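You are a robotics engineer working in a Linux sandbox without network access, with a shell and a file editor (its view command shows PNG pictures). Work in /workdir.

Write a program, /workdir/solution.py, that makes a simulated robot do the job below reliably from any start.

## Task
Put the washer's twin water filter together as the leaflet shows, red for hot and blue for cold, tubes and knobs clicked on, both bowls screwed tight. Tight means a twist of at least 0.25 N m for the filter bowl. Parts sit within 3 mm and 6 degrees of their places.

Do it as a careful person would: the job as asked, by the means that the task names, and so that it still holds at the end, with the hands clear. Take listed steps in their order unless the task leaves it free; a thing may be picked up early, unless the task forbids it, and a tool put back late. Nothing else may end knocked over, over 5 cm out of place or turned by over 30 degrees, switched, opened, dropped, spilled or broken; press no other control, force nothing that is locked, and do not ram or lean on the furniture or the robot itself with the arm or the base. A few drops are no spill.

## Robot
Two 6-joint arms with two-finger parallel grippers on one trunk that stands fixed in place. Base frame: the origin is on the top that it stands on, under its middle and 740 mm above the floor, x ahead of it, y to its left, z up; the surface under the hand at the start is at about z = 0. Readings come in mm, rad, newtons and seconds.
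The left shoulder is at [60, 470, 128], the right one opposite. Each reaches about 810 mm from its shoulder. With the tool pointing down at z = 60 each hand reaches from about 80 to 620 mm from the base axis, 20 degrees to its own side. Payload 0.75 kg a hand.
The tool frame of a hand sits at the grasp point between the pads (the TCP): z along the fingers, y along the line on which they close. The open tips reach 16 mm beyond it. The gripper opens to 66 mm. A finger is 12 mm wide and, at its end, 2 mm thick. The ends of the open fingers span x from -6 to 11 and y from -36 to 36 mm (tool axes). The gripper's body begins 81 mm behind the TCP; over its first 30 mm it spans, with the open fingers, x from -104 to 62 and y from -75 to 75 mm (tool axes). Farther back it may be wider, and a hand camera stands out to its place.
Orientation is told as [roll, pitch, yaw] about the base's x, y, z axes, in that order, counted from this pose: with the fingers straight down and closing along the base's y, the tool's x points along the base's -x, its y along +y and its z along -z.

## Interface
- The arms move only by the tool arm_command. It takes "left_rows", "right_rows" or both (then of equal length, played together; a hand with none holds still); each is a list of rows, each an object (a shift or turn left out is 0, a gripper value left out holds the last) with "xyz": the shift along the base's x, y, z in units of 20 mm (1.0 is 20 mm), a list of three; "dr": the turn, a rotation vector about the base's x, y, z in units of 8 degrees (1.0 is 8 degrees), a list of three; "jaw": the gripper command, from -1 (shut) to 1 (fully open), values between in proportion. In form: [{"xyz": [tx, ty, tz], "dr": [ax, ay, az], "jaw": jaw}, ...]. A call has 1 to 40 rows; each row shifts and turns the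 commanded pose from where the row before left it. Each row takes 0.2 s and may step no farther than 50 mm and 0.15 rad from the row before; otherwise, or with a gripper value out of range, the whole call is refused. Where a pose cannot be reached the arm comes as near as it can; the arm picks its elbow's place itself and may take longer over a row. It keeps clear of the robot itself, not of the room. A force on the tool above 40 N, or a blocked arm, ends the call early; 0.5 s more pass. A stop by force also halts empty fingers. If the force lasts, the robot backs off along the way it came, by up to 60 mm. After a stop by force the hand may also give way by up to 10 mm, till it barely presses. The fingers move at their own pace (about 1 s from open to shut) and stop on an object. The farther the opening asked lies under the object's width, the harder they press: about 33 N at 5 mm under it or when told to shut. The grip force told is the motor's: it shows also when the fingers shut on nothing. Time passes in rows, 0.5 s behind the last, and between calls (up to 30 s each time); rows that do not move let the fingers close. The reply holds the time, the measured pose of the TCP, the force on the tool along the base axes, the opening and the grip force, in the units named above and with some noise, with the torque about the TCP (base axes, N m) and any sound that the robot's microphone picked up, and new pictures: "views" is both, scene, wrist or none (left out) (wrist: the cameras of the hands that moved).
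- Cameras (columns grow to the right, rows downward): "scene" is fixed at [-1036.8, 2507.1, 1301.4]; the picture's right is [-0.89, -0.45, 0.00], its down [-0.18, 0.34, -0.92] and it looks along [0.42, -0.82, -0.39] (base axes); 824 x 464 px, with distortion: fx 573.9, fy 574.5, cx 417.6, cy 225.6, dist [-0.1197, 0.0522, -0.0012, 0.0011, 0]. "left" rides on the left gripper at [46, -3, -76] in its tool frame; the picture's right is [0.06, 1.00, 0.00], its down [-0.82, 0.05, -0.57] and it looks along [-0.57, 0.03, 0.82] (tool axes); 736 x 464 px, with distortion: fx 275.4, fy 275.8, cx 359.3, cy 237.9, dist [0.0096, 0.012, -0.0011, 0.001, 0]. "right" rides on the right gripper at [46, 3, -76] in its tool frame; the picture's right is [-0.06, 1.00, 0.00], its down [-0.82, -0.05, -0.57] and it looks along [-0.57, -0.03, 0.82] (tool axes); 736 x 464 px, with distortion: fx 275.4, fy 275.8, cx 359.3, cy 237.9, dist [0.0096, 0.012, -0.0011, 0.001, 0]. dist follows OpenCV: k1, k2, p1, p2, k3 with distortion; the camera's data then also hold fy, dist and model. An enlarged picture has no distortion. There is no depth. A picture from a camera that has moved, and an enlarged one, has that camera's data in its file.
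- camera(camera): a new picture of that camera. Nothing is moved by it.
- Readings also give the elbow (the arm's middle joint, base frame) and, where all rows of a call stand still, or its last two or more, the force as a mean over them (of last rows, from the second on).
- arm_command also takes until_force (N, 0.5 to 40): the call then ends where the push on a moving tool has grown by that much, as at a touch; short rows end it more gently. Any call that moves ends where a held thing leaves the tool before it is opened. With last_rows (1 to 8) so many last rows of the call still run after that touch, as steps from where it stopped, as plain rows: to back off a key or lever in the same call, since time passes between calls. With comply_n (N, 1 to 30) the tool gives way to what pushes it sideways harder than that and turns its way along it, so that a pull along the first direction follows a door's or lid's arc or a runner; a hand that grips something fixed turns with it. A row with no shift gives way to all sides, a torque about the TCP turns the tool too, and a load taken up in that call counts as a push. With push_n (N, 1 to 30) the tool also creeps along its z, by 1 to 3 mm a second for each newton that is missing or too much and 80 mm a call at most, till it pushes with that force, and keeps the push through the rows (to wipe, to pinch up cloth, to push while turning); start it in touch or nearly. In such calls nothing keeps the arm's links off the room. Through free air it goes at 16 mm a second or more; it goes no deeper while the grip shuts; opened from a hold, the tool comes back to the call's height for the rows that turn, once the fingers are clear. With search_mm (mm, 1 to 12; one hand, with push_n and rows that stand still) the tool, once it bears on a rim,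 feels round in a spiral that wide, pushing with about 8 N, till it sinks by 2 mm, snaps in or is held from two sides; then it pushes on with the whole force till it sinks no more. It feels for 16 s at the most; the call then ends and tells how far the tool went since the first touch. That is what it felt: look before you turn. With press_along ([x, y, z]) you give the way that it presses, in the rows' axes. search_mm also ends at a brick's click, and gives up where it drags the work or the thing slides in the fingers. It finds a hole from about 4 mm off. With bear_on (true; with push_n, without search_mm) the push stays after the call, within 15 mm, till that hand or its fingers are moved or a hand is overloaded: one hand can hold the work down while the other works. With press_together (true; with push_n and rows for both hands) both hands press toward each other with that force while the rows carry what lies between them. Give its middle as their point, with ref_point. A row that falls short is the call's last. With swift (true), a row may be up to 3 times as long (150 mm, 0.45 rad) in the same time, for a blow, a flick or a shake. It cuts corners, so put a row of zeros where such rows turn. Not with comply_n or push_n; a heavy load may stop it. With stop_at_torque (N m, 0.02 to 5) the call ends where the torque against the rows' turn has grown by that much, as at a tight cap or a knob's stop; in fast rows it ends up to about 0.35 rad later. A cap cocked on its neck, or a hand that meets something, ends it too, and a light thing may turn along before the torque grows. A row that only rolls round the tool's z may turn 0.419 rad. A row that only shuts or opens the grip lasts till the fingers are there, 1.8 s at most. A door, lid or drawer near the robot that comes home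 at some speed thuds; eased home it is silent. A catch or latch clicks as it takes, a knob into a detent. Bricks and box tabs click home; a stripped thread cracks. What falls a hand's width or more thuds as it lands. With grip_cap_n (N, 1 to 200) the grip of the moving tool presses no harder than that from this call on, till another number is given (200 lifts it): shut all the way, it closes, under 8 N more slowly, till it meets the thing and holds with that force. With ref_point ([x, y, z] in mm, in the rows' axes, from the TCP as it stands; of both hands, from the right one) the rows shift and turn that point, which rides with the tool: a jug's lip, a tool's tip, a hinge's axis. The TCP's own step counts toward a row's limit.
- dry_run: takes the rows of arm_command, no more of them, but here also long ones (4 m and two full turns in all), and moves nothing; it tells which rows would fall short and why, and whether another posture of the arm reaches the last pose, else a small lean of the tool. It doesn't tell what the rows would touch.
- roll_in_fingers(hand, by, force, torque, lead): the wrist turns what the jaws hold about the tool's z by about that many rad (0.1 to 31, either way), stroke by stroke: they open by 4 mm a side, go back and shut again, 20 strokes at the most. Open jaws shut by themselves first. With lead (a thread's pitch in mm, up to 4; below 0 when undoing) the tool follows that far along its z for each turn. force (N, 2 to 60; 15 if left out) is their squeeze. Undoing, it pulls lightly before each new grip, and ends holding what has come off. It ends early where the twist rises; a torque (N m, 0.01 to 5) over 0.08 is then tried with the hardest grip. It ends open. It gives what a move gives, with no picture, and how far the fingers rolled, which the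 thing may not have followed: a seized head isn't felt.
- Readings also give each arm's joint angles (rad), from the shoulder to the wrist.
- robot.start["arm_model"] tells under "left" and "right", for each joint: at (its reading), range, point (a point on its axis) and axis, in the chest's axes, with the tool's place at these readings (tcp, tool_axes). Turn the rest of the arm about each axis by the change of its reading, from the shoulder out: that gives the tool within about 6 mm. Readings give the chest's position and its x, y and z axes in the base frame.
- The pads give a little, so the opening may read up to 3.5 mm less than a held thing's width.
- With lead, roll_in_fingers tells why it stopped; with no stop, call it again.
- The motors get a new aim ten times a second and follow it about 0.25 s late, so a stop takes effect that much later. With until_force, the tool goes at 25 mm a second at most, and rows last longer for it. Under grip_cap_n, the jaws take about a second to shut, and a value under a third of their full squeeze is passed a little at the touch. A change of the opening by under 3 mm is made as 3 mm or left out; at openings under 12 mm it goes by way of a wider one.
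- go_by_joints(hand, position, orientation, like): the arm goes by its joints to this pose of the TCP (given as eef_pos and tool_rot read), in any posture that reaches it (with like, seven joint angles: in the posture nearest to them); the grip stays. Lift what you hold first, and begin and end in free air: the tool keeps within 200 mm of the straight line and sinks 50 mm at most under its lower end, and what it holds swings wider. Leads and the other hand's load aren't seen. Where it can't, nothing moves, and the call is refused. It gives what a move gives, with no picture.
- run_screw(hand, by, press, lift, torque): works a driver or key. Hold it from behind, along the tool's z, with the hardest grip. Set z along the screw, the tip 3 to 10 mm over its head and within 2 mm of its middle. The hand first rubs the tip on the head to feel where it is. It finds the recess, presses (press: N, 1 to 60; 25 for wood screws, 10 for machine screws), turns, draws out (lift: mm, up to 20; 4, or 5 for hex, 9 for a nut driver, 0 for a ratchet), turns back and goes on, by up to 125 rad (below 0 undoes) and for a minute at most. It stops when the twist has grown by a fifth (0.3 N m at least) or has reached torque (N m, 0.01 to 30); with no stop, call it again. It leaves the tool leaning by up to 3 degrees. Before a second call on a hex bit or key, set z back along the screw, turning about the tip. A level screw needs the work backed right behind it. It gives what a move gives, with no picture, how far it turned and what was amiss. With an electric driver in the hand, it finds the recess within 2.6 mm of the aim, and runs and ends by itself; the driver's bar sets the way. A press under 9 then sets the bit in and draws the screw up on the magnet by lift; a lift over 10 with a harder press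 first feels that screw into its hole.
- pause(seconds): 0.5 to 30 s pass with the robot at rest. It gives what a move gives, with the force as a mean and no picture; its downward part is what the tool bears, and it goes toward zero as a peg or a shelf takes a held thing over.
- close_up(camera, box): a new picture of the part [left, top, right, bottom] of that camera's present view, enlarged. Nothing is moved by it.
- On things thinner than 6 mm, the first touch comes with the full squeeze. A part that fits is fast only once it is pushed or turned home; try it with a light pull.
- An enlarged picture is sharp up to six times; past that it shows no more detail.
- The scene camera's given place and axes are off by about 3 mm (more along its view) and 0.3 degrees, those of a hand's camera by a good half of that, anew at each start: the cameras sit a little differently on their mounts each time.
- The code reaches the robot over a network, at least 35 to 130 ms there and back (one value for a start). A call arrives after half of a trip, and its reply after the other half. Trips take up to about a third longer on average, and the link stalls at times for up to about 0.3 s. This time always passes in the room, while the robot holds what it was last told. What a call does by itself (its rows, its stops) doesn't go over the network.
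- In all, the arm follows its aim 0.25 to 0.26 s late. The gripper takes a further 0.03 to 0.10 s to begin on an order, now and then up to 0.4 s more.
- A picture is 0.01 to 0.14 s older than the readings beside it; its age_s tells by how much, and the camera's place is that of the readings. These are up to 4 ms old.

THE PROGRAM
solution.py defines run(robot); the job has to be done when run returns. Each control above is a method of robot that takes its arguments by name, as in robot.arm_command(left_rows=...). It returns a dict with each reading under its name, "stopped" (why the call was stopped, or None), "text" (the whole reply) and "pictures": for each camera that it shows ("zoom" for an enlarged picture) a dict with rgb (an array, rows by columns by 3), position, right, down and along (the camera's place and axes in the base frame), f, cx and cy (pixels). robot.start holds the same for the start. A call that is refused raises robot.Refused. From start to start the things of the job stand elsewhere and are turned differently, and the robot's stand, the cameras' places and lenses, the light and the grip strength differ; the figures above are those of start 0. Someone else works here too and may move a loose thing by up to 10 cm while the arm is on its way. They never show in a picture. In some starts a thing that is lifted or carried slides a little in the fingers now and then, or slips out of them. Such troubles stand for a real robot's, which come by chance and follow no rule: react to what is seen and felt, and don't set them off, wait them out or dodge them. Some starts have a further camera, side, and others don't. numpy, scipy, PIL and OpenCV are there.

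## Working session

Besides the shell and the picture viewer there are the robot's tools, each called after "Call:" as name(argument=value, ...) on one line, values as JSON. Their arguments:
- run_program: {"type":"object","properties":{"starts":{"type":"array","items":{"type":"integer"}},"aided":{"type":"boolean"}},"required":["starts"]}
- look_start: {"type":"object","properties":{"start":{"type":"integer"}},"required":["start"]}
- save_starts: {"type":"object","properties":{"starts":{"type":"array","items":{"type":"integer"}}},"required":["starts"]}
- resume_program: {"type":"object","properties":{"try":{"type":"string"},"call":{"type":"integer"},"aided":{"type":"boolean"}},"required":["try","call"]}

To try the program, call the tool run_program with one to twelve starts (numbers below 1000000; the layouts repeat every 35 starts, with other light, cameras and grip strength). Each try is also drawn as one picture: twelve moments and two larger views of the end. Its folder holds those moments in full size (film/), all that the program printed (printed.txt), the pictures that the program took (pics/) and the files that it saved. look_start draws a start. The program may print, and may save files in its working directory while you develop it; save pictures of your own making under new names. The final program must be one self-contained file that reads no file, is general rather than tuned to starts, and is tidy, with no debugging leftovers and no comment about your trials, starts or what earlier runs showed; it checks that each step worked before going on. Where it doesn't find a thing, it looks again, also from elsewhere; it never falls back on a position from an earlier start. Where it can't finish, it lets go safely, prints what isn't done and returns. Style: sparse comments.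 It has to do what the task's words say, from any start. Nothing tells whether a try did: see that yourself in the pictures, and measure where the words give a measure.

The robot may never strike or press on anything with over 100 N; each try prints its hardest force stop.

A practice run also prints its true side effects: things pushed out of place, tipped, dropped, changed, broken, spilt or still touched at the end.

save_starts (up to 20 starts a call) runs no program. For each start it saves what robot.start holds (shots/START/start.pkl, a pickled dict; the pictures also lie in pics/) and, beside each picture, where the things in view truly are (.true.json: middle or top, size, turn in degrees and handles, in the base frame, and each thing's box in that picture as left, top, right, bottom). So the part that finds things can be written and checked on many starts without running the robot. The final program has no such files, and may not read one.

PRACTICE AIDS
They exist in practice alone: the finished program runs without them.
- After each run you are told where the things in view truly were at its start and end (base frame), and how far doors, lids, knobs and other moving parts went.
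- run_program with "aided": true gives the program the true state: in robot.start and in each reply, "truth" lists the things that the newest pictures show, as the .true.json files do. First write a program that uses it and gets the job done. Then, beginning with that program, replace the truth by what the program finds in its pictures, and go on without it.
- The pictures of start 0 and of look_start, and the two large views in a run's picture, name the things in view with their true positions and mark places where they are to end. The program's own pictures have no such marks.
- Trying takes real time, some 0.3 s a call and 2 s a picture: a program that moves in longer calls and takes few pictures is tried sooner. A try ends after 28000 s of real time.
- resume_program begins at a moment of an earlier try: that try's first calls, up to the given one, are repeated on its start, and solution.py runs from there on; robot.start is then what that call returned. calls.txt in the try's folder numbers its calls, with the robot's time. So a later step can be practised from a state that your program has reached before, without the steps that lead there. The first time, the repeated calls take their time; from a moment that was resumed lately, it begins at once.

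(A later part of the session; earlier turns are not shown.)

```bash
cd /workdir && cat src/e_hand.py src/h_plan.py
```

```text
TABLE = grid(np.arange(0.0, 560, 8), np.arange(-560.0, 561, 8), [0.0])


class Trouble(Exception):
    """A step did not work out; the job looks again and tries anew."""


class Lost(Trouble):
    """A part was not found anywhere."""


FAULTS = Trouble, ArithmeticError, ValueError, cv2.error


def between(A, B, t):
    return frame(rot(rotvec(B[:3, :3] @ A[:3, :3].T) * t) @ A[:3, :3], A[:3, 3] + t * (B[:3, 3] - A[:3, 3]))


def steps(A, B, shift, turn):
    return max(norm(B[:3, 3] - A[:3, 3]) / shift, norm(rotvec(B[:3, :3] @ A[:3, :3].T)) / turn)


def pose_of(picture):
    return frame(squared(np.c_[picture["right"], picture["down"], picture["along"]]), picture["position"])


class Hand:
    """One arm with its gripper and camera. Poses and joint angles are the calibrated ones."""

    # Friction keeps each joint about this far behind its command, whichever way it goes.
    SLACK = np.array([0.002, 0.013, 0.007, 0.004, 0.004, 0.002])

    def __init__(self, robot, name, index, calibration):
        self.robot, self.name, self.index, self.calibration = robot, name, index, calibration
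        self.arm = Arm(robot.start["arm_model"][name], np.array(robot.start["chest position"]))
        self.angles, self.load, self.tone, self.gain = None, None, None, 1.0
        self.way, self.lead, self.slack, self.clicked = np.zeros(6), np.zeros(6), self.SLACK, False
        self.take(robot.start)
        picture = robot.start["pictures"][name]
        self.mount = inv(self.pose) @ pose_of(picture)

    def take(self, reply):
        angles = np.array(reply[self.name + "_joint angles"])[[0, 1, 3, 4, 5, 6]] * self.arm.signs
        if self.angles is not None:
            self.calibration.travelled(self.index, angles - self.angles)
        self.angles, self.opening = angles, reply[self.name + "_grip_width"]
        self.force, self.torque = np.array(reply[self.name + "_force"]), np.array(reply[self.name + "_wrist_torque"])
        self.clicked |= any(line.startswith("heard") and ("snap" in line or "click" in line)
                            for line in reply["text"].splitlines())
        return reply

    @property
    def q(self):
        return self.angles + self.calibration.errors(self.index)

    @property
    def pose(self):
        return self.arm.pose(self.q)

    @property
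    def camera(self):
        return self.pose @ self.mount

    def camera_with(self, errors):
        return self.arm.pose(self.angles + errors) @ self.mount

    def command(self, rows, **options):
        for first in range(0, len(rows), 40):
            try:
                reply = self.take(self.robot.arm_command(**{self.name + "_rows": rows[first:first + 40]}, **options))
            except self.robot.Refused as error:
                raise Trouble(str(error)) from error
            if reply["stopped"]:
                break
        return reply

    def follow(self, path, **options):
        """Runs through joint angles, a row for each, leading every joint by its slack."""
        start, before, errors = self.q, self.way, self.calibration.errors(self.index)
        reached, rows, command = start, [], start - errors + self.lead
        aim = self.arm.pose(command)
        for q in path:
            goes = ((q - reached) * self.way > 0) | (np.abs(q - reached) > 0.0012)
            self.way, reached = np.where(goes, np.sign(q - reached), self.way), np.where(goes, q, reached)
            command = np.where(goes, reached - errors + self.slack * self.way, command)
            last, aim = aim, self.arm.pose(command)
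            count = int(steps(last, aim, 49, 0.147)) + 1
            rows += [{"xyz": list((aim[:3, 3] - last[:3, 3]) / 20 / count),
                      "dr": list(rotvec(aim[:3, :3] @ last[:3, :3].T) / (8 * DEG) / count)}] * count
        reply = self.command(rows, **options)
        overshoot = (self.q - reached) * self.way * (self.way * before < 0) * (norm(reached - start) < 0.06)
        self.slack = np.clip(self.slack - 0.3 * overshoot, 0.3 * self.SLACK, 1.3 * self.SLACK)
        trust = 0.5 * np.exp(-norm(reached - start) / 0.2)
        self.lead = trust * (command - self.angles) + (1 - trust) * self.slack * self.way
        if reply["stopped"]:
            self.way, self.lead = np.zeros(6), np.zeros(6)
            raise Trouble(reply["stopped"])
        return reply

    def ease(self, goal, point, within, tries=8):
        """Closes in on a pose with a point of the tool. Elbow and wrist do the last part, as they move more finely."""
        for _ in range(tries):
            q, here = self.q, apply(self.pose, point)
            miss = apply(goal, point) - here
            if norm(miss * [1, 1, 0.7]) < within:
                break
            if norm(miss) > 7:
                self.slide(goal, 5)
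            else:
                effects = np.transpose([apply(self.arm.pose(q + 1e-4 * e), point) - here for e in np.eye(6)[2:5]])
                self.follow([q + np.r_[0, 0, np.linalg.lstsq(effects, 1e-4 * miss, 0.05)[0], 0]])

    def line(self, goal, speed):
        """Joint angles along a straight line, `speed` mm apart."""
        start = self.pose
        count = int(steps(start, goal, speed, 0.12)) + 1
        path = [self.arm.solve(between(start, goal, (k + 1) / count), 0.2) for k in range(count)]
        if any(q is None for q in path):
            raise Trouble("out of reach")
        return path

    def slide(self, goal, speed=20, **options):
        return self.follow(self.line(goal, speed), **options)

    def rise(self, height, way=Z):
        """Goes straight up, or another way, as far as the arm reaches."""
        poses = [shifted(self.pose, way * z) for z in np.arange(height, 5, -10)]
        goal = next((T for T in poses if self.arm.solve(T, 0.12) is not None), None)
        if goal is not None:
            self.slide(goal, 12)

    def press(self, force, rows, **options):
        """Creeps straight down till the tool pushes with that force."""
        down = self.arm.pose(self.angles)[:3, :3] @ -self.pose[2, :3]
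        reply = self.command([{"xyz": [0, 0, 0]}] * rows, push_n=force, press_along=list(down), **options)
        self.way, self.lead = np.zeros(6), np.zeros(6)
        return reply

    def rest(self):
        return self.command([{"xyz": [0, 0, 0]}] * 4)

    def jaws(self, opening, **options):
        return self.command([{"jaw": float(np.clip(opening / 33 - 1, -1, 1))}], **options)

    def shoot(self):
        """A picture, scaled so that the bare table is (1, 1, 1)."""
        picture = self.command([{"xyz": [0, 0, 0]}], views="wrist")["pictures"][self.name]
        shot = Shot(picture, self.mount, self.opening)
        table = apply(inv(self.camera), TABLE)
        table = table[shot.shows(table)]
        if len(table) > 100:
            colours = shot.sample(shot.image, shot.project(table)) + 1
            self.tone = np.median(colours, 0) if self.tone is None else self.tone
            ratios = np.log(colours / self.tone)
            bare = np.ptp(ratios, axis=1) < 0.08
            if bare.sum() > 50:
                self.gain = np.exp(np.clip(np.percentile(ratios[bare].mean(1), 60), -0.4, 0.4))
        shot.image /= np.float32(self.tone * self.gain)
        return shot

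    def measure_mount(self):
        """Finds the camera's true place on the gripper from the outline of the open fingers."""
        shot = self.shoot()
        shot.free[:] = 1
        fit = shot.align(lambda eye: finger_outline(self.opening), inv(self.mount), spread(2, 2, 2, 0.2, 0.2, 0.2),
                         (20, 12, 6, 3, 2), least=0.03)
        if fit.support > 0.6:
            self.mount = inv(fit.pose)
        return fit.support > 0.6

    def holds(self):
        width = 4.4 if self.load.kind is SEAL else 2 * self.load.kind.radius
        return max(1.5, width - 6) < self.opening < width + 5

    def sight_load(self, shot, again=False):
        """Measures how the held part sits in the fingers. Again: keeps the last measure unless it has slid."""
        load = self.load
        if not self.holds():
            raise Trouble(f"the {load} is not in the fingers")
        pose = inv(self.mount) @ load.pose
        fit = shot.lock(load.outline, [pose], load.leeway(PINCH, 2.5, 1.5, 3, 2, 4, 2))
        seen = fit.support > (0.18 if again else 0.3)
        if again:
            same = shot.align(load.outline, pose, spread(*[0.05] * 6), (2,))
            fit = same if same.support > fit.support - 0.2 else fit
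        elif fit.support < 0.38:
            swung = [inv(self.mount) @ frame(rot(Y * a * DEG), PINCH + z * Z) @ frame(p=-PINCH) @ load.pose
                     for a, z in grid(range(-45, 46, 15), (-15, 0, 15))]
            wide = shot.lock(load.outline, swung, load.leeway(PINCH, 6, 1.5, 6, 3, 6, 3), tries=20000)
            better = wide.support * np.sqrt(min(wide.seen / max(fit.seen, 1), 1)) > fit.support + 0.15
            fit = wide if better and wide.support > 0.45 else fit
        seen |= fit.support > (0.18 if again else 0.3)
        if seen:
            load.move(self.mount @ fit.pose)
        return seen

    def roll(self, by, pace, **options):
        """Turns the last joint alone, `pace` rad a row."""
        count = int(abs(by) / pace) + 1
        turn = self.arm.pose(self.angles + self.lead)[:3, 2] * by / count / (8 * DEG)
        reply = self.command([{"dr": list(turn)}] * count, **options)
        if options:
            self.way, self.lead = np.zeros(6), np.zeros(6)
        return reply


# `grip` is the tool's pose in the part's frame, `place` the part's pose on the table or, if `final`, on the manifold.
Plan = namedtuple("Plan", "cost hand thing grip place final")
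SPINS = [frame(rot(Z * a)) for a in np.arange(24) * 15 * DEG]


def strain(arm, T, slack):
    """What speaks against a tool pose: a leaning tool, joints near their limits, a stretched arm."""
    q = arm.solve(T, slack) if T[2, 2] < -0.45 and abs(T[2, 1]) < 0.52 else None
    if q is None:
        return np.inf
    margin = np.minimum(q - arm.LOW, arm.HIGH - q)
    cramp = 30 * np.maximum(0.3 - margin, 0).sum() + 80 * max(0.9 - q[2], 0)
    return 12 * angle(T[:3, 2], -Z) ** 2 + 25 * abs(T[2, 1]) + abs(q[5]) + cramp


def easiest(space, options, poses_of, least, ample=22, slack=0.0, sequel=lambda choice: 0):
    """The cost and the choice among options (extra cost, tool pose, choice) that leave the least room or more."""
    best = np.inf, None
    ranked = [(extra + strain(space.arm, T, slack), T, choice) for extra, T, choice in options]
    for cost, T, choice in sorted(ranked, key=lambda option: option[0]):
        if cost >= best[0]:
            break
        room = space.along(poses_of(T), slack)
        cost += max(ample - room, 0) ** 2 / 12
        if room > least and cost < best[0]:
            best = min(best, (cost + sequel(choice), choice), key=lambda pair: pair[0])
    return best


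def approach(T):
    return [T, backed(T, 35), backed(T, 75), shifted(T, 45 * Z)]


def levelling(pose):
    """The turn about a part's axis that makes its y level."""
    return frame(rot(Z * np.arctan2(pose[2, 1], pose[2, 0])))


def rested(kind, R):
    """The pose of a part that touches the table in that attitude, with its middle over the origin."""
    pose = frame(R, -R[:, 2] * kind.length / 2)
    return shifted(pose, -Z * skin(Thing(kind, None, pose).solid)[:, 2].min())


class Planner:
    """Chooses a hand and a grip that bring a part to its seat, or else to a handier place on the table."""

    def __init__(self, bench):
        self.bench, self.tried = bench, []

    def staleness(self, hand, T):
        """A cost on tool poses like those in which the hand has failed to pick a part or has set it down."""
        return 60 * sum(steps(T, other, 40, 0.45) < 1 for by, other in self.tried if by is hand)

    @staticmethod
    def ways_to_hold(kind, tilts=range(-180, 180, 15), shares=(0.5, 0.68)):
        """Tool poses in the part's frame, all but for a turn about its axis."""
        for tilt in tilts:
            sideways = 30 < abs(tilt) < 150
            if kind is SEAL:
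                pinches = [(0, side * SEAL_WALL, kind.grip - abs(tilt) / 30) for side in (-1, 1) if abs(tilt) <= 30]
            elif kind is KNOB:
                pinches = [(0, 0, np.interp(abs(tilt), (90, 135), (kind.grip, 8)))]
            elif sideways:
                pinches = [(0, 0, share * kind.length) for share in shares]
            else:
                pinches = [(0, 0, kind.grip if abs(tilt) < 90 else max(kind.length - kind.grip, 12))]
            for pinch in pinches:
                between_pads = PINCH * [kind is not BOWL, 1, 1.35 if sideways and kind is TUBE else 1]
                yield frame(rot(Y * tilt * DEG) @ DOWN, pinch) @ frame(p=-between_pads)

    def grips(self, hand, thing, opening, shares):
        """For each way to hold the thing that the hand can take: the cost and the grip."""
        space, found = self.bench.space(hand, thing, opening), []
        for hold in self.ways_to_hold(thing.kind, shares=shares):
            grips = [levelling(thing.pose) @ spin @ hold for spin in SPINS]
            options = [(self.staleness(hand, T), T, grip) for grip in grips if (T := thing.pose @ grip)[2, 2] < -0.65]
            cost, grip = easiest(space, options, approach, 3)
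            if grip is not None:
                found.append((cost, grip))
        return sorted(found, key=lambda option: option[0])

    def at_seat(self, hand, kind, colour, grip, without=None):
        """The cost and the part's pose on the manifold, turned the best way, for fitting it with that grip."""
        # A bowl has room to pass over the tube off centre, nearer to the arm.
        low, high = 62 if kind is SEAL else kind.seat + 8, kind.entry + (-12 if kind is BOWL else 10)
        entry = shifted(self.bench.manifold, Z * (high - kind.seat))
        # A seal goes on with the side away from the fingers lowest.
        hook = frame(rot(np.cross(unit(flat(apply(grip, PINCH))), Z) * 12 * DEG * (kind is SEAL)))
        outside = unit([SIDES[colour] * (2 if kind is KNOB else 1), -1, 0])
        options = [(-8 * (seat @ grip)[:3, 0] @ outside, entry @ seat @ grip, seat)
                   for seat in (seat_of(kind, colour) @ spin @ hook for spin in SPINS)]
        space, slack = self.bench.space(hand, without), 0.1 if hand.load else 0
        return easiest(space, options, lambda T: [T, shifted(T, Z * (low - high))], 2, 14, slack)

    def at_spot(self, hand, thing, grip, place):
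        """The same for setting the part down on the table in that pose, or turned about the vertical."""
        spot = frame(p=apply(place, Z * thing.kind.length / 2))
        poses, space = [spot @ spin @ inv(spot) @ place for spin in SPINS], self.bench.space(hand, thing)
        options = [(self.staleness(hand, pose @ grip), pose @ grip, pose) for pose in poses]
        return easiest(space, options, approach, 5, sequel=functools.partial(self.righting, space, thing.kind))

    def righting(self, space, kind, pose):
        """The cost of taking a part up from that pose with a grip that can stand it on its foot."""
        if pose[2, 2] > 0.5:
            return 0
        holds = self.ways_to_hold(kind, [45] if kind is KNOB else [45, -60])
        tools = [pose @ levelling(pose) @ spin @ hold for hold in holds for spin in SPINS[::12]]
        return min(easiest(space, [(0, T, None) for T in tools], approach, 5)[0], 60)

    def spots(self, thing, hands):
        """Free places on the table within easy reach of these hands, the best first."""
        points = grid(np.arange(20.0, 500, 20), np.arange(-400.0, 401, 20), [12.0])
        room = np.min([distances(points, obstacle) for obstacle in self.bench.obstacles(thing)], 0) - thing.kind.radius
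        cost = np.maximum(80 - room, 0) ** 2 / 60 + np.where(room < 16, np.inf, 0)
        cost += np.linalg.norm(points - thing.centre, axis=1) / 40
        for hand in hands:
            reach = np.linalg.norm((points - hand.arm.shoulder)[:, :2], axis=1)
            cost += (np.maximum(reach - 450, 0) / 18) ** 2 + (np.maximum(300 - reach, 0) / 18) ** 2
        chosen = []
        for k in np.argsort(cost)[:400]:
            if cost[k] < np.inf and all(norm(flat(points[k]) - other) > 35 for _, other in chosen):
                chosen.append((cost[k], flat(points[k])))
        return chosen[:6]

    def fetch(self, thing, colour):
        """The best plan for a loose thing, or None."""
        for opening, shares in ((66, (0.5, 0.68)), (thing.kind.gape, (0.5, 0.68, 0.3, 0.82))):
            grips = {hand: self.grips(hand, thing, opening, shares) for hand in self.bench.hands}
            if plan := self.plan(thing, colour, grips, 35, []):
                return plan
        return None

    def push(self, thing):
        """For a part with no room round it: a hand, where its shut fingers begin, and a shift that frees it."""
        obstacles, surface = self.bench.obstacles(thing), skin(thing.solid)
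        surface = surface[surface[:, 2] > thing.centre[2] - 1]
        attitudes = [rot(Z * a * DEG) @ rot(Y * lean * DEG) @ DOWN for a, lean in grid(range(0, 360, 30), (0, 25, -25))]
        starts, best = [], (np.inf, None)
        for way, rise in itertools.product([spin[:3, 0] for spin in SPINS[::2]], (0, 0.65 * thing.kind.radius)):
            room = np.array([np.min([distances(surface + far * way, o) for o in obstacles], 0)
                             for far in (0, 8, 16, 30, 50)])
            overlap = np.maximum(-room, 0).sum(1)
            line = thing.centre + max(rise, 7 - thing.centre[2]) * Z - np.outer(np.arange(90), way)
            behind = np.argmax(distances(line, thing.solid) > 6)
            cost = rise + max(40 - room[-1].min(), 0) + 3 * (overlap.max() - overlap[0])
            starts.append((cost, line[behind], 56 * way))
        for hand in self.bench.hands:
            space, clear = self.bench.space(hand, None, 0), self.bench.space(hand, thing, 0)
            options = [(cost + self.staleness(hand, T), T, (hand, T, shift)) for cost, tips, shift in starts
                       for T in (frame(R, tips) @ frame(p=-TIPS) for R in attitudes)]
            found = easiest(space, options, approach, 0, 8,
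                            sequel=lambda push: 0 if clear.along([shifted(*push[1:])]) > 0 else np.inf)
            best = min(best, found, key=lambda pair: pair[0])
        return best[1]

    def carry(self, hand, colour, direct):
        """The best plan for what a hand holds. At worst it is set down as it hangs in the fingers."""
        load = hand.load
        hanging = rested(load.kind, DOWN @ load.pose[:3, :3])
        thing = Thing(load.kind, load.colour, hand.pose @ load.pose)
        plan = self.plan(thing, colour, {hand: [(0, inv(load.pose))]}, 120 * direct, [(400, hanging)])
        if plan is None:
            raise Trouble(f"no room for the {load}")
        return plan

    def fitting(self, thing, colour, grips):
        """The best plan that fits a thing with one of these grips."""
        plans = [Plan(np.inf, *[None] * 5)]
        for hand in grips:
            for cost, grip in grips[hand]:
                tilt = angle(grip[:3, 2], -Z) / DEG
                if tilt < thing.kind.lean + 7:
                    more, place = self.at_seat(hand, thing.kind, colour, grip, thing)
                    plans.append(Plan(cost + max(tilt, tilt ** 2 / 30) + more, hand, thing, grip, place, True))
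        return min(plans, key=lambda plan: plan.cost)

    def ideal(self, thing, colour):
        """The best plan if the thing could be held in any way."""
        holds = [(0, hold) for hold in self.ways_to_hold(thing.kind)]
        return self.fitting(thing, colour, dict.fromkeys(self.bench.hands, holds))

    def plan(self, thing, colour, grips, fair, more_stances):
        """Fits the thing at once if that costs less than `fair`, and not at all if that is 0; else weighs up."""
        best = self.fitting(thing, colour, grips if fair else {})
        if best.cost < fair:
            return best
        kind, ideal = thing.kind, self.ideal(thing, colour)
        tilts = {SEAL: (), KNOB: (90, 100)}.get(kind, [90])
        lying = [(30 + tilt, rested(kind, rot(Y * tilt * DEG))) for tilt in tilts]
        for (extra, stance), hand in itertools.product([(45, frame())] + lying + more_stances, grips):
            extra += min(ideal.cost, 200)
            spots = self.spots(thing, {hand, ideal.hand or hand}) if extra < best.cost else []
            for (cost, grip), (far, spot) in itertools.product(grips[hand], spots):
                if cost + far + extra < best.cost:
                    more, place = self.at_spot(hand, thing, grip, shifted(self.rolled(stance, grip), spot))
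                    plan = Plan(cost + far + extra + more, hand, thing, grip, place, False)
                    best = min(best, plan, key=lambda p: p.cost)
        return best if best.hand else None

    @staticmethod
    def rolled(stance, grip):
        """The stance, turned about the part's axis so that the fingers close level and come from above."""
        level = frame(rot(Z * np.arctan2(grip[0, 1], grip[1, 1])))
        return min((stance @ spin @ level for spin in SPINS[::12]), key=lambda pose: (pose @ grip)[2, 2])
```

```bash
cd /workdir && cat src/b_vision.py && cat dev/e18.py && ls dev && ls runs/044_start1103 | head
```

```text
# Colour features, on pictures scaled so that the table is (1, 1, 1). Each peaks on its own material.
RED, BLUE, BRASS = np.array([1.0, -1, 0]), np.array([-1.0, 0, 1]), np.array([1.0, 0, -1])
BLACK, PLATE = np.array([-0.33, -0.33, -0.33]), np.array([-1.0, -0.3, 0.7])
CLEAR, STEEL, RUBBER = 2 * BLUE, np.array([-1.0, -0.5, 0.8]), BLACK + 0.8 * BLUE

# A solid is a cylinder: foot, axis, radius, length.
Solid = namedtuple("Solid", "foot axis radius length")
Box = namedtuple("Box", "pose half")
# Outline points with their tangents, the way to the side where the feature is lower, and the feature.
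Outline = namedtuple("Outline", "points tangents outward features")


def moved(T, s):
    return Solid(apply(T, s.foot), T[:3, :3] @ s.axis, s.radius, s.length)


def skin(body):
    """Points on a solid or a box."""
    if isinstance(body, Box):
        return apply(body.pose, grid(*[np.linspace(-1, 1, 5)] * 3) * body.half)
    a, z = grid(np.arange(12) * np.pi / 6, np.linspace(0, body.length, 5)).T
    return apply(frame(turn_onto(Z, body.axis), body.foot), np.c_[body.radius * np.cos(a), body.radius * np.sin(a), z])


def blocked(eye, points, solids, beyond=1.0):
    """Which sight lines from the eye, up to `beyond` times the way to the points, pass through a solid."""
    hit = np.zeros(len(points), bool)
    d = points - eye
    for s in solids:
        e = eye - s.foot
        ez, dz = e @ s.axis, d @ s.axis + 1e-9
        er, dr = e - ez * s.axis, d - dz[:, None] * s.axis
        a, b = (dr * dr).sum(1) + 1e-9, dr @ er
        disc = b * b - a * (er @ er - s.radius ** 2)
        root = np.sqrt(np.maximum(disc, 0))
        ends = np.sort([-ez / dz, (s.length - ez) / dz], axis=0)
        near = np.maximum(np.maximum((-b - root) / a, ends[0]), 0)
        far = np.minimum(np.minimum((-b + root) / a, ends[1]), beyond)
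        hit |= (disc > 0) & (near < far)
    return hit


def join(parts):
    return Outline(*(np.concatenate(column) for column in zip(*parts)))


def subset(outline, keep):
    return Outline(*(column[keep] for column in outline))


def segment(a, b, outward, feature, step=4.0):
    a, b = np.array(a, float), np.array(b, float)
    n = max(2, int(norm(b - a) / step))
    ones = np.ones((n, 1))
    return Outline(a + (np.arange(n)[:, None] + 0.5) / n * (b - a), ones * unit(b - a), ones * outward, ones * feature)


def lathe(profile, eye, step=3.0):
    """Visible edges of a body of revolution about z.

    The profile runs anticlockwise through (radius, height, feature of the face that follows).
    """
    parts, faces = [], []
    for (r0, z0, feature), (r1, z1, _) in zip(profile, profile[1:]):
        faces.append((unit([z1 - z0, r0 - r1]), unit([r1 - r0, z1 - z0]), feature))
    heading, away = np.arctan2(eye[1], eye[0]), np.hypot(eye[0], eye[1]) + 1e-9
    for i, (r, z, _) in enumerate(profile[:-1]):
        normal, _, feature = faces[i]
        if feature is not None and abs(normal[0]) > 1e-6:
            c = (r - (eye[2] - z) * normal[1] / normal[0]) / away
            for a in (heading + np.arccos(c), heading - np.arccos(c)) if abs(c) < 1 else ():
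                e = np.array([np.cos(a), np.sin(a), 0])
                r1, z1 = profile[i + 1][:2]
                if np.hypot(r1 - r, z1 - z) > step:
                    parts.append(segment(r * e + z * Z, r1 * e + z1 * Z, normal[0] * e + normal[1] * Z, feature, step))
        if i == 0:
            continue
        a = np.linspace(0, 2 * np.pi, max(12, int(2 * np.pi * r / step)), endpoint=False)
        e = np.c_[np.cos(a), np.sin(a), 0 * a]
        points, tangents = r * e + z * Z, np.c_[-e[:, 1], e[:, 0], 0 * a]
        pair = faces[i - 1], faces[i]
        front = [((n[0] * e + n[1] * Z) * (eye - points)).sum(1) > 0 for n, _, _ in pair]
        convex = pair[0][1] @ pair[1][0] > 0
        for k, sign in ((0, 1), (1, -1)):
            _, way, own = pair[k]
            other = pair[1 - k][2]
            if own is None:
                continue
            keep = front[k] & ~front[1 - k] & convex
            if other is None:
                keep = keep | (front[0] & front[1])
            outward = sign * (way[0] * e + way[1] * Z)
            parts.append(subset(Outline(points, tangents, outward, np.tile(own, (len(a), 1))), keep))
    return join(parts)


def box_outline(box, eye, feature):
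    parts = []
    for a, b in itertools.combinations([X, Y, Z, -X, -Y, -Z], 2):
        front = [n @ apply(inv(box.pose), eye) > abs(n) @ box.half for n in (a, b)]
        if a @ b == 0 and front[0] != front[1]:
            middle, side = (a + b) * box.half, np.cross(a, b) * (box.half - 2)
            parts.append(carried(box.pose, segment(middle - side, middle + side, unit(a + b), feature, 2)))
    return join(parts)


def carried(T, outline):
    R = T[:3, :3]
    return Outline(apply(T, outline.points), outline.tangents @ R.T, outline.outward @ R.T, outline.features)


# The manifold's frame lies under the middle of its plate, x towards COLD, y away from the labels.
HEAD, VALVE = 58.0, 128.0
NECK_TOP, STEM_TOP = 61.0, 59.0
SIDES = {"red": -1, "blue": 1}
LABEL = (32.5, 147.5, -56.4, -35.4)


def brass_solids():
    solids = []
    for s in (-1, 1):
        solids += [Solid(np.array([s * HEAD, 0, 10]), Z, 31, 29.5), Solid(np.array([s * HEAD, 0, 39]), Z, 23.6, 22),
                   Solid(np.array([s * VALVE, 0, 10]), Z, 15.9, 25), Solid(np.array([s * VALVE, 0, 35]), Z, 10, 11),
                   Solid(np.array([s * HEAD, 0, 25.2]), s * X, 11.3, 100),
                   Solid(np.array([s * HEAD, 0, 25.2]), Y, 11.3, 58)]
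    return solids


BRASS_SOLIDS = brass_solids()


def manifold_outline(eye):
    plate, brass = [], []
    for n, half, across in ((X, 160, 60), (-X, 160, 60), (Y, 60, 160), (-Y, 60, 160)):
        middle = n * (half - 0.6) + Z * (0.6 if eye @ n > half else 9.4)
        side = np.cross(Z, n) * (across - 3)
        plate.append(segment(middle - side, middle + side, unit(n + (-Z if eye @ n > half else Z)), PLATE, 5))
    u0, u1, v0, v1 = LABEL
    for s, feature in ((-1, RED), (1, BLUE)):
        a, b, c, d = (np.array([s * u, v, 10.2]) for u, v in ((u0, v0), (u1, v0), (u1, v1), (u0, v1)))
        plate += [segment(a, b, -Y, feature, 3), segment(b, c, s * X, feature, 2),
                  segment(c, d, Y, feature, 3), segment(d, a, -s * X, feature, 2)]
    for s in BRASS_SOLIDS:
        T = frame(turn_onto(Z, s.axis), s.foot)
        profile = [(0, 0, BRASS), (s.radius, 0, BRASS), (s.radius, s.length, BRASS), (0, s.length, None)]
        brass.append(carried(T, lathe(profile, apply(inv(T), eye))))
    plate, brass = join(plate), join(brass)
    slim = [Solid(s.foot + 0.5 * s.axis, s.axis, s.radius - 0.5, s.length - 1) for s in BRASS_SOLIDS]
    wide = [s._replace(radius=s.radius + 1) for s in BRASS_SOLIDS]
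    return join([subset(plate, ~blocked(eye, plate.points, wide)),
                 subset(brass, ~blocked(eye, brass.points, slim, 3))])


def finger(points, side, opening):
    return (np.array(points, float) + [0, opening / 2, 0]) * [1, side, 1]


FINGER_SHADOW = [(9.3, -0.5, 16.8), (-1.4, -0.3, 16.8), (-36, 9.4, -78), (-36, 300, -78), (25.9, 300, -43),
                 (25.9, 17, -43)]
FINGER_EDGES = [((9.93, 1.2, 12.87), (18.24, 20.97, -30.34), X + Z), ((7.4, -0.1, 16.63), (1.5, -0.15, 16.63), -Y),
                ((-3.08, 0.36, 12.09), (-26.3, 6.87, -51.44), -Y)]


def finger_outline(opening):
    return join([segment(*finger((a, b), side, opening), outward * [1, side, 1], BLACK, 1.5)
                 for a, b, outward in FINGER_EDGES for side in (-1, 1)])


Fit = namedtuple("Fit", "pose support seen information")


class Shot:
    """A hand camera's picture. Poses of models are given in the camera's frame."""

    def __init__(self, picture, mount, opening):
        self.image = cv2.GaussianBlur(picture["rgb"].astype(np.float32), (0, 0), 0.8)
        self.focal = np.array([picture["f"], picture.get("fy", picture["f"])], float)
        self.centre = np.array([picture["cx"], picture["cy"]], float)
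        self.dist = np.array(picture.get("dist", np.zeros(5)), float)
        self.free = np.ones(self.image.shape[:2], np.uint8)
        for side in (-1, 1):
            corners = self.pinhole(apply(inv(mount), finger(FINGER_SHADOW, side, opening)))
            cv2.fillPoly(self.free, [np.round(corners).astype(np.int32)], 0)
        self.free = cv2.erode(self.free, np.ones((7, 7), np.uint8), borderValue=0)

    def pinhole(self, P):
        return P[:, :2] / np.maximum(P[:, 2:], 1) * self.focal + self.centre

    def project(self, P):
        P = np.reshape(P, (-1, 3))
        x, y = np.clip(P[:, :2] / np.maximum(P[:, 2:], 1e-3), -3, 3).T
        k1, k2, p1, p2, k3 = self.dist
        r = x * x + y * y
        gain = 1 + r * (k1 + r * (k2 + r * k3))
        u = x * gain + 2 * p1 * x * y + p2 * (r + 2 * x * x)
        v = y * gain + p1 * (r + 2 * y * y) + 2 * p2 * x * y
        return np.c_[u, v] * self.focal + self.centre

    def rays(self, pixels):
        K = np.array([[self.focal[0], 0, self.centre[0]], [0, self.focal[1], self.centre[1]], [0, 0, 1]])
        xy = cv2.undistortPoints(np.array(pixels, float).reshape(-1, 1, 2), K, self.dist).reshape(-1, 2)
        return unit(np.c_[xy, np.ones(len(xy))])

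    @staticmethod
    def sample(image, pixels, mode=cv2.INTER_LINEAR):
        rows = np.float32(pixels if pixels.ndim == 3 else pixels[:, None])
        values = cv2.remap(image, rows, None, mode, borderValue=0)
        return values if pixels.ndim == 3 else values[:, 0]

    def shows(self, P):
        return (self.sample(self.free, self.project(P), cv2.INTER_NEAREST) > 0) & (np.reshape(P, (-1, 3))[:, 2] > 15)

    def edges(self, outline_of, pose, reach, solids=(), least=0.02):
        """The model's outline points in view, their normals in the picture, and where an edge was found on each."""
        eye = inv(pose)[:3, 3]
        outline = outline_of(eye)
        P = apply(pose, outline.points)
        if len(P):
            keep = self.shows(P) & ~blocked(np.zeros(3), P, solids)
            outline, P = subset(outline, keep), P[keep]
        if len(P) < 5:
            return None
        at = self.project(P)
        tangent = unit(self.project(P + 0.1 * outline.tangents @ pose[:3, :3].T) - at)
        normal = np.c_[tangent[:, 1], -tangent[:, 0]]
        normal *= np.sign(((self.project(P + 0.1 * outline.outward @ pose[:3, :3].T) - at) * normal).sum(1))[:, None]
        across = np.arange(-reach - 1.5, reach + 1.6, 0.5)
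        lines = at[:, None] + normal[:, None] * across[:, None]
        colours = sum(self.sample(self.image, lines + k * tangent[:, None]) for k in (-1.2, 0, 1.2)) / 3
        values = (colours * outline.features[:, None]).sum(2)
        fall = (values[:, :-4] - values[:, 4:]) / 2
        fall *= self.sample(self.free, lines[:, 2:-2], cv2.INTER_NEAREST)
        before, here, after, across = fall[:, :-2], fall[:, 1:-1], fall[:, 2:], across[3:-3]
        merit = np.where((here >= before) & (here > after), here, 0) * np.exp(-0.7 * (across / reach) ** 2)
        rows, best = np.arange(len(P)), merit.argmax(1)
        a, b, c = before[rows, best], here[rows, best], after[rows, best]
        gap = across[best] + 0.25 * np.clip((a - c) / (a - 2 * b + c - 1e-9), -1, 1)
        strength = np.where(merit[rows, best] > 0, np.clip(b / least - 1, 0, 1), 0)
        return outline.points, normal, at + normal * gap[:, None], strength

    def align(self, outline_of, pose, prior, reaches, solids=(), least=0.02, start=None):
        """Moves a model from `start` onto the picture's edges; `prior` ties it to `pose` in its own axes."""
        expected, pose = pose, pose if start is None else start
        for reach in reaches:
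            found = self.edges(outline_of, pose, reach, solids, least)
            if found is None:
                return Fit(expected, 0.0, 0, np.zeros((6, 6)))
            points, normal, target, strength = found
            for scale in (0.6 * reach, 0.4 * reach, 0.3 * reach):
                P = apply(pose, points)
                miss = ((self.project(P) - target) * normal).sum(1)
                pull = np.c_[normal, -(normal * P[:, :2]).sum(1) / P[:, 2]] * self.focal[0] / P[:, 2:] @ pose[:3, :3]
                J = np.c_[pull, np.cross(points, pull)]
                weight = strength / (1 + (miss / scale) ** 2) ** 2 / (1 + 0.1 * reach ** 2)
                information = J.T @ (J * weight[:, None])
                away = offset(inv(expected) @ pose)
                pose = pose @ nudge(-np.linalg.solve(information + prior, J.T @ (weight * miss) + prior @ away))
        return Fit(pose, float(np.mean(strength * (np.abs(miss) < 1.2))), len(points), information)

    def draw(self, outline_of, pose, prior, solids, least, tries):
        """The best few of many poses drawn from the prior, each with the contrast across its outline."""
        outline = outline_of(inv(pose)[:3, 3])
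        outline = subset(outline, ~blocked(np.zeros(3), apply(pose, outline.points), solids))
        if len(outline.points) < 5:
            return []
        outline = subset(outline, np.linspace(0, len(outline.points) - 1, 80).astype(int))
        moves = np.random.default_rng(0).standard_normal((tries, 6)) @ np.linalg.inv(np.linalg.cholesky(prior))
        turns = pose[:3, :3] @ Rotation.from_rotvec(moves[:, 3:]).as_matrix()
        sides = np.r_[outline.points - 1.5 * outline.outward, outline.points + 2 * outline.outward]
        pixels = self.project(sides @ turns.transpose(0, 2, 1) + apply(pose, moves[:, :3])[:, None])
        pixels = pixels.reshape(tries, -1, 2)
        inner, outer = np.split(self.sample(self.image, pixels), 2, axis=1)
        free = np.minimum(*np.split(self.sample(self.free, pixels, cv2.INTER_NEAREST), 2, axis=1))
        scores = (np.clip(((inner - outer) * outline.features).sum(2) / (8 * least), -0.3, 1) * free).sum(1)
        return [(scores[k], pose, pose @ nudge(moves[k])) for k in np.argsort(-scores)[:4]]

    def lock(self, outline_of, poses, prior, solids=(), least=0.02, tries=2000):
        """Like align, but for several guesses, and starting from the best of many poses round them."""
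        drawn = [d for pose in poses for d in self.draw(outline_of, pose, prior, solids, least, tries // len(poses))]
        drawn = [(0, poses[0], poses[0])] + sorted(drawn, key=lambda d: -d[0])[:4]
        fits = [self.align(outline_of, pose, prior, (5, 3, 2, 2), solids, least, start) for _, pose, start in drawn]
        return max(fits, key=lambda fit: fit.support * np.sqrt(fit.seen))

    def clear_of(self, clouds):
        """The free pixels that none of these convex clouds of points covers."""
        free = self.free.copy()
        for cloud in clouds:
            ahead = cloud[cloud[:, 2] > 0.25 * np.linalg.norm(cloud, axis=1)]
            if len(ahead) > 2:
                cv2.fillConvexPoly(free, cv2.convexHull(np.int32(self.project(ahead))), 0)
        return cv2.erode(free, np.ones((5, 5), np.uint8))
def go(job):
    rng=np.random.default_rng(int(__import__('os').getcwd().split('start')[-1])+7)
    CH={SEAL:.15,TUBE:.7,CARTRIDGE:.6,BOWL:.2,KNOB:.7}
    left={k:sum(rng.random(2)<p) for k,p in CH.items()}
    follow=Hand.follow; travel=Bench.travel; mode=[0]
    def tr(b,h,goal):
        mode[0]=bool(h.load and left[h.load.kind]>0 and rng.random()<.6 and norm(goal[:3,3]-h.pose[:3,3])>60)
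        try: return travel(b,h,goal)
        finally: mode[0]=0
    def fo(h,path,**o):
        if not mode[0]: return follow(h,path,**o)
        left[h.load.kind]-=1; follow(h,path[:1+int(rng.random()*len(path))])
        c=apply(h.pose,h.load.centre); h.jaws(66,grip_cap_n=200); h.rest(); t=truth_of(h.load.kind.name,c)
        P('DROP',no(),h.load,c.round()); STAT.append('DROP')
        raise Trouble('drop')
    Hand.follow=fo; Bench.travel=tr
    job.work()
all.py
an1.py
base.py
cal.pkl
calb.py
cov.py
cov2.py
crop.py
drops.py
drops2.py
e1.py
e10.py
e11.py
e12.py
e13.py
e14.py
e15.py
e16.py
e17.py
e18.py
e19.py
e2.py
e3.py
e4.py
e5.py
e6.py
e7.py
e8.py
e9.py
ed.py
fake.py
fing.py
geo.py
geo1.py
geo2.py
geoX.pkl
geoX2.pkl
jl.py
lg.py
m.png
m2.png
mm.py
mont.py
near.py
pic.py
prof.py
r
seals.py
show.py
st.py
t1.py
t10.py
t11.py
t12.py
t13.py
t14.py
t15.py
t16.py
t17.py
t18.py
t19.py
t2.py
t20.py
t21.py
t22.py
t23.py
t24.py
t25.py
t26.py
t27.py
t28.py
t29.py
t3.py
t30.py
t31.py
t32.py
t4.py
t5.py
t6.py
t7.py
t8.py
t9.py
top.py
vis.py
x_aid.py
x_head.py
calls.txt
film
film.png
pics
printed.txt
solution.py
```

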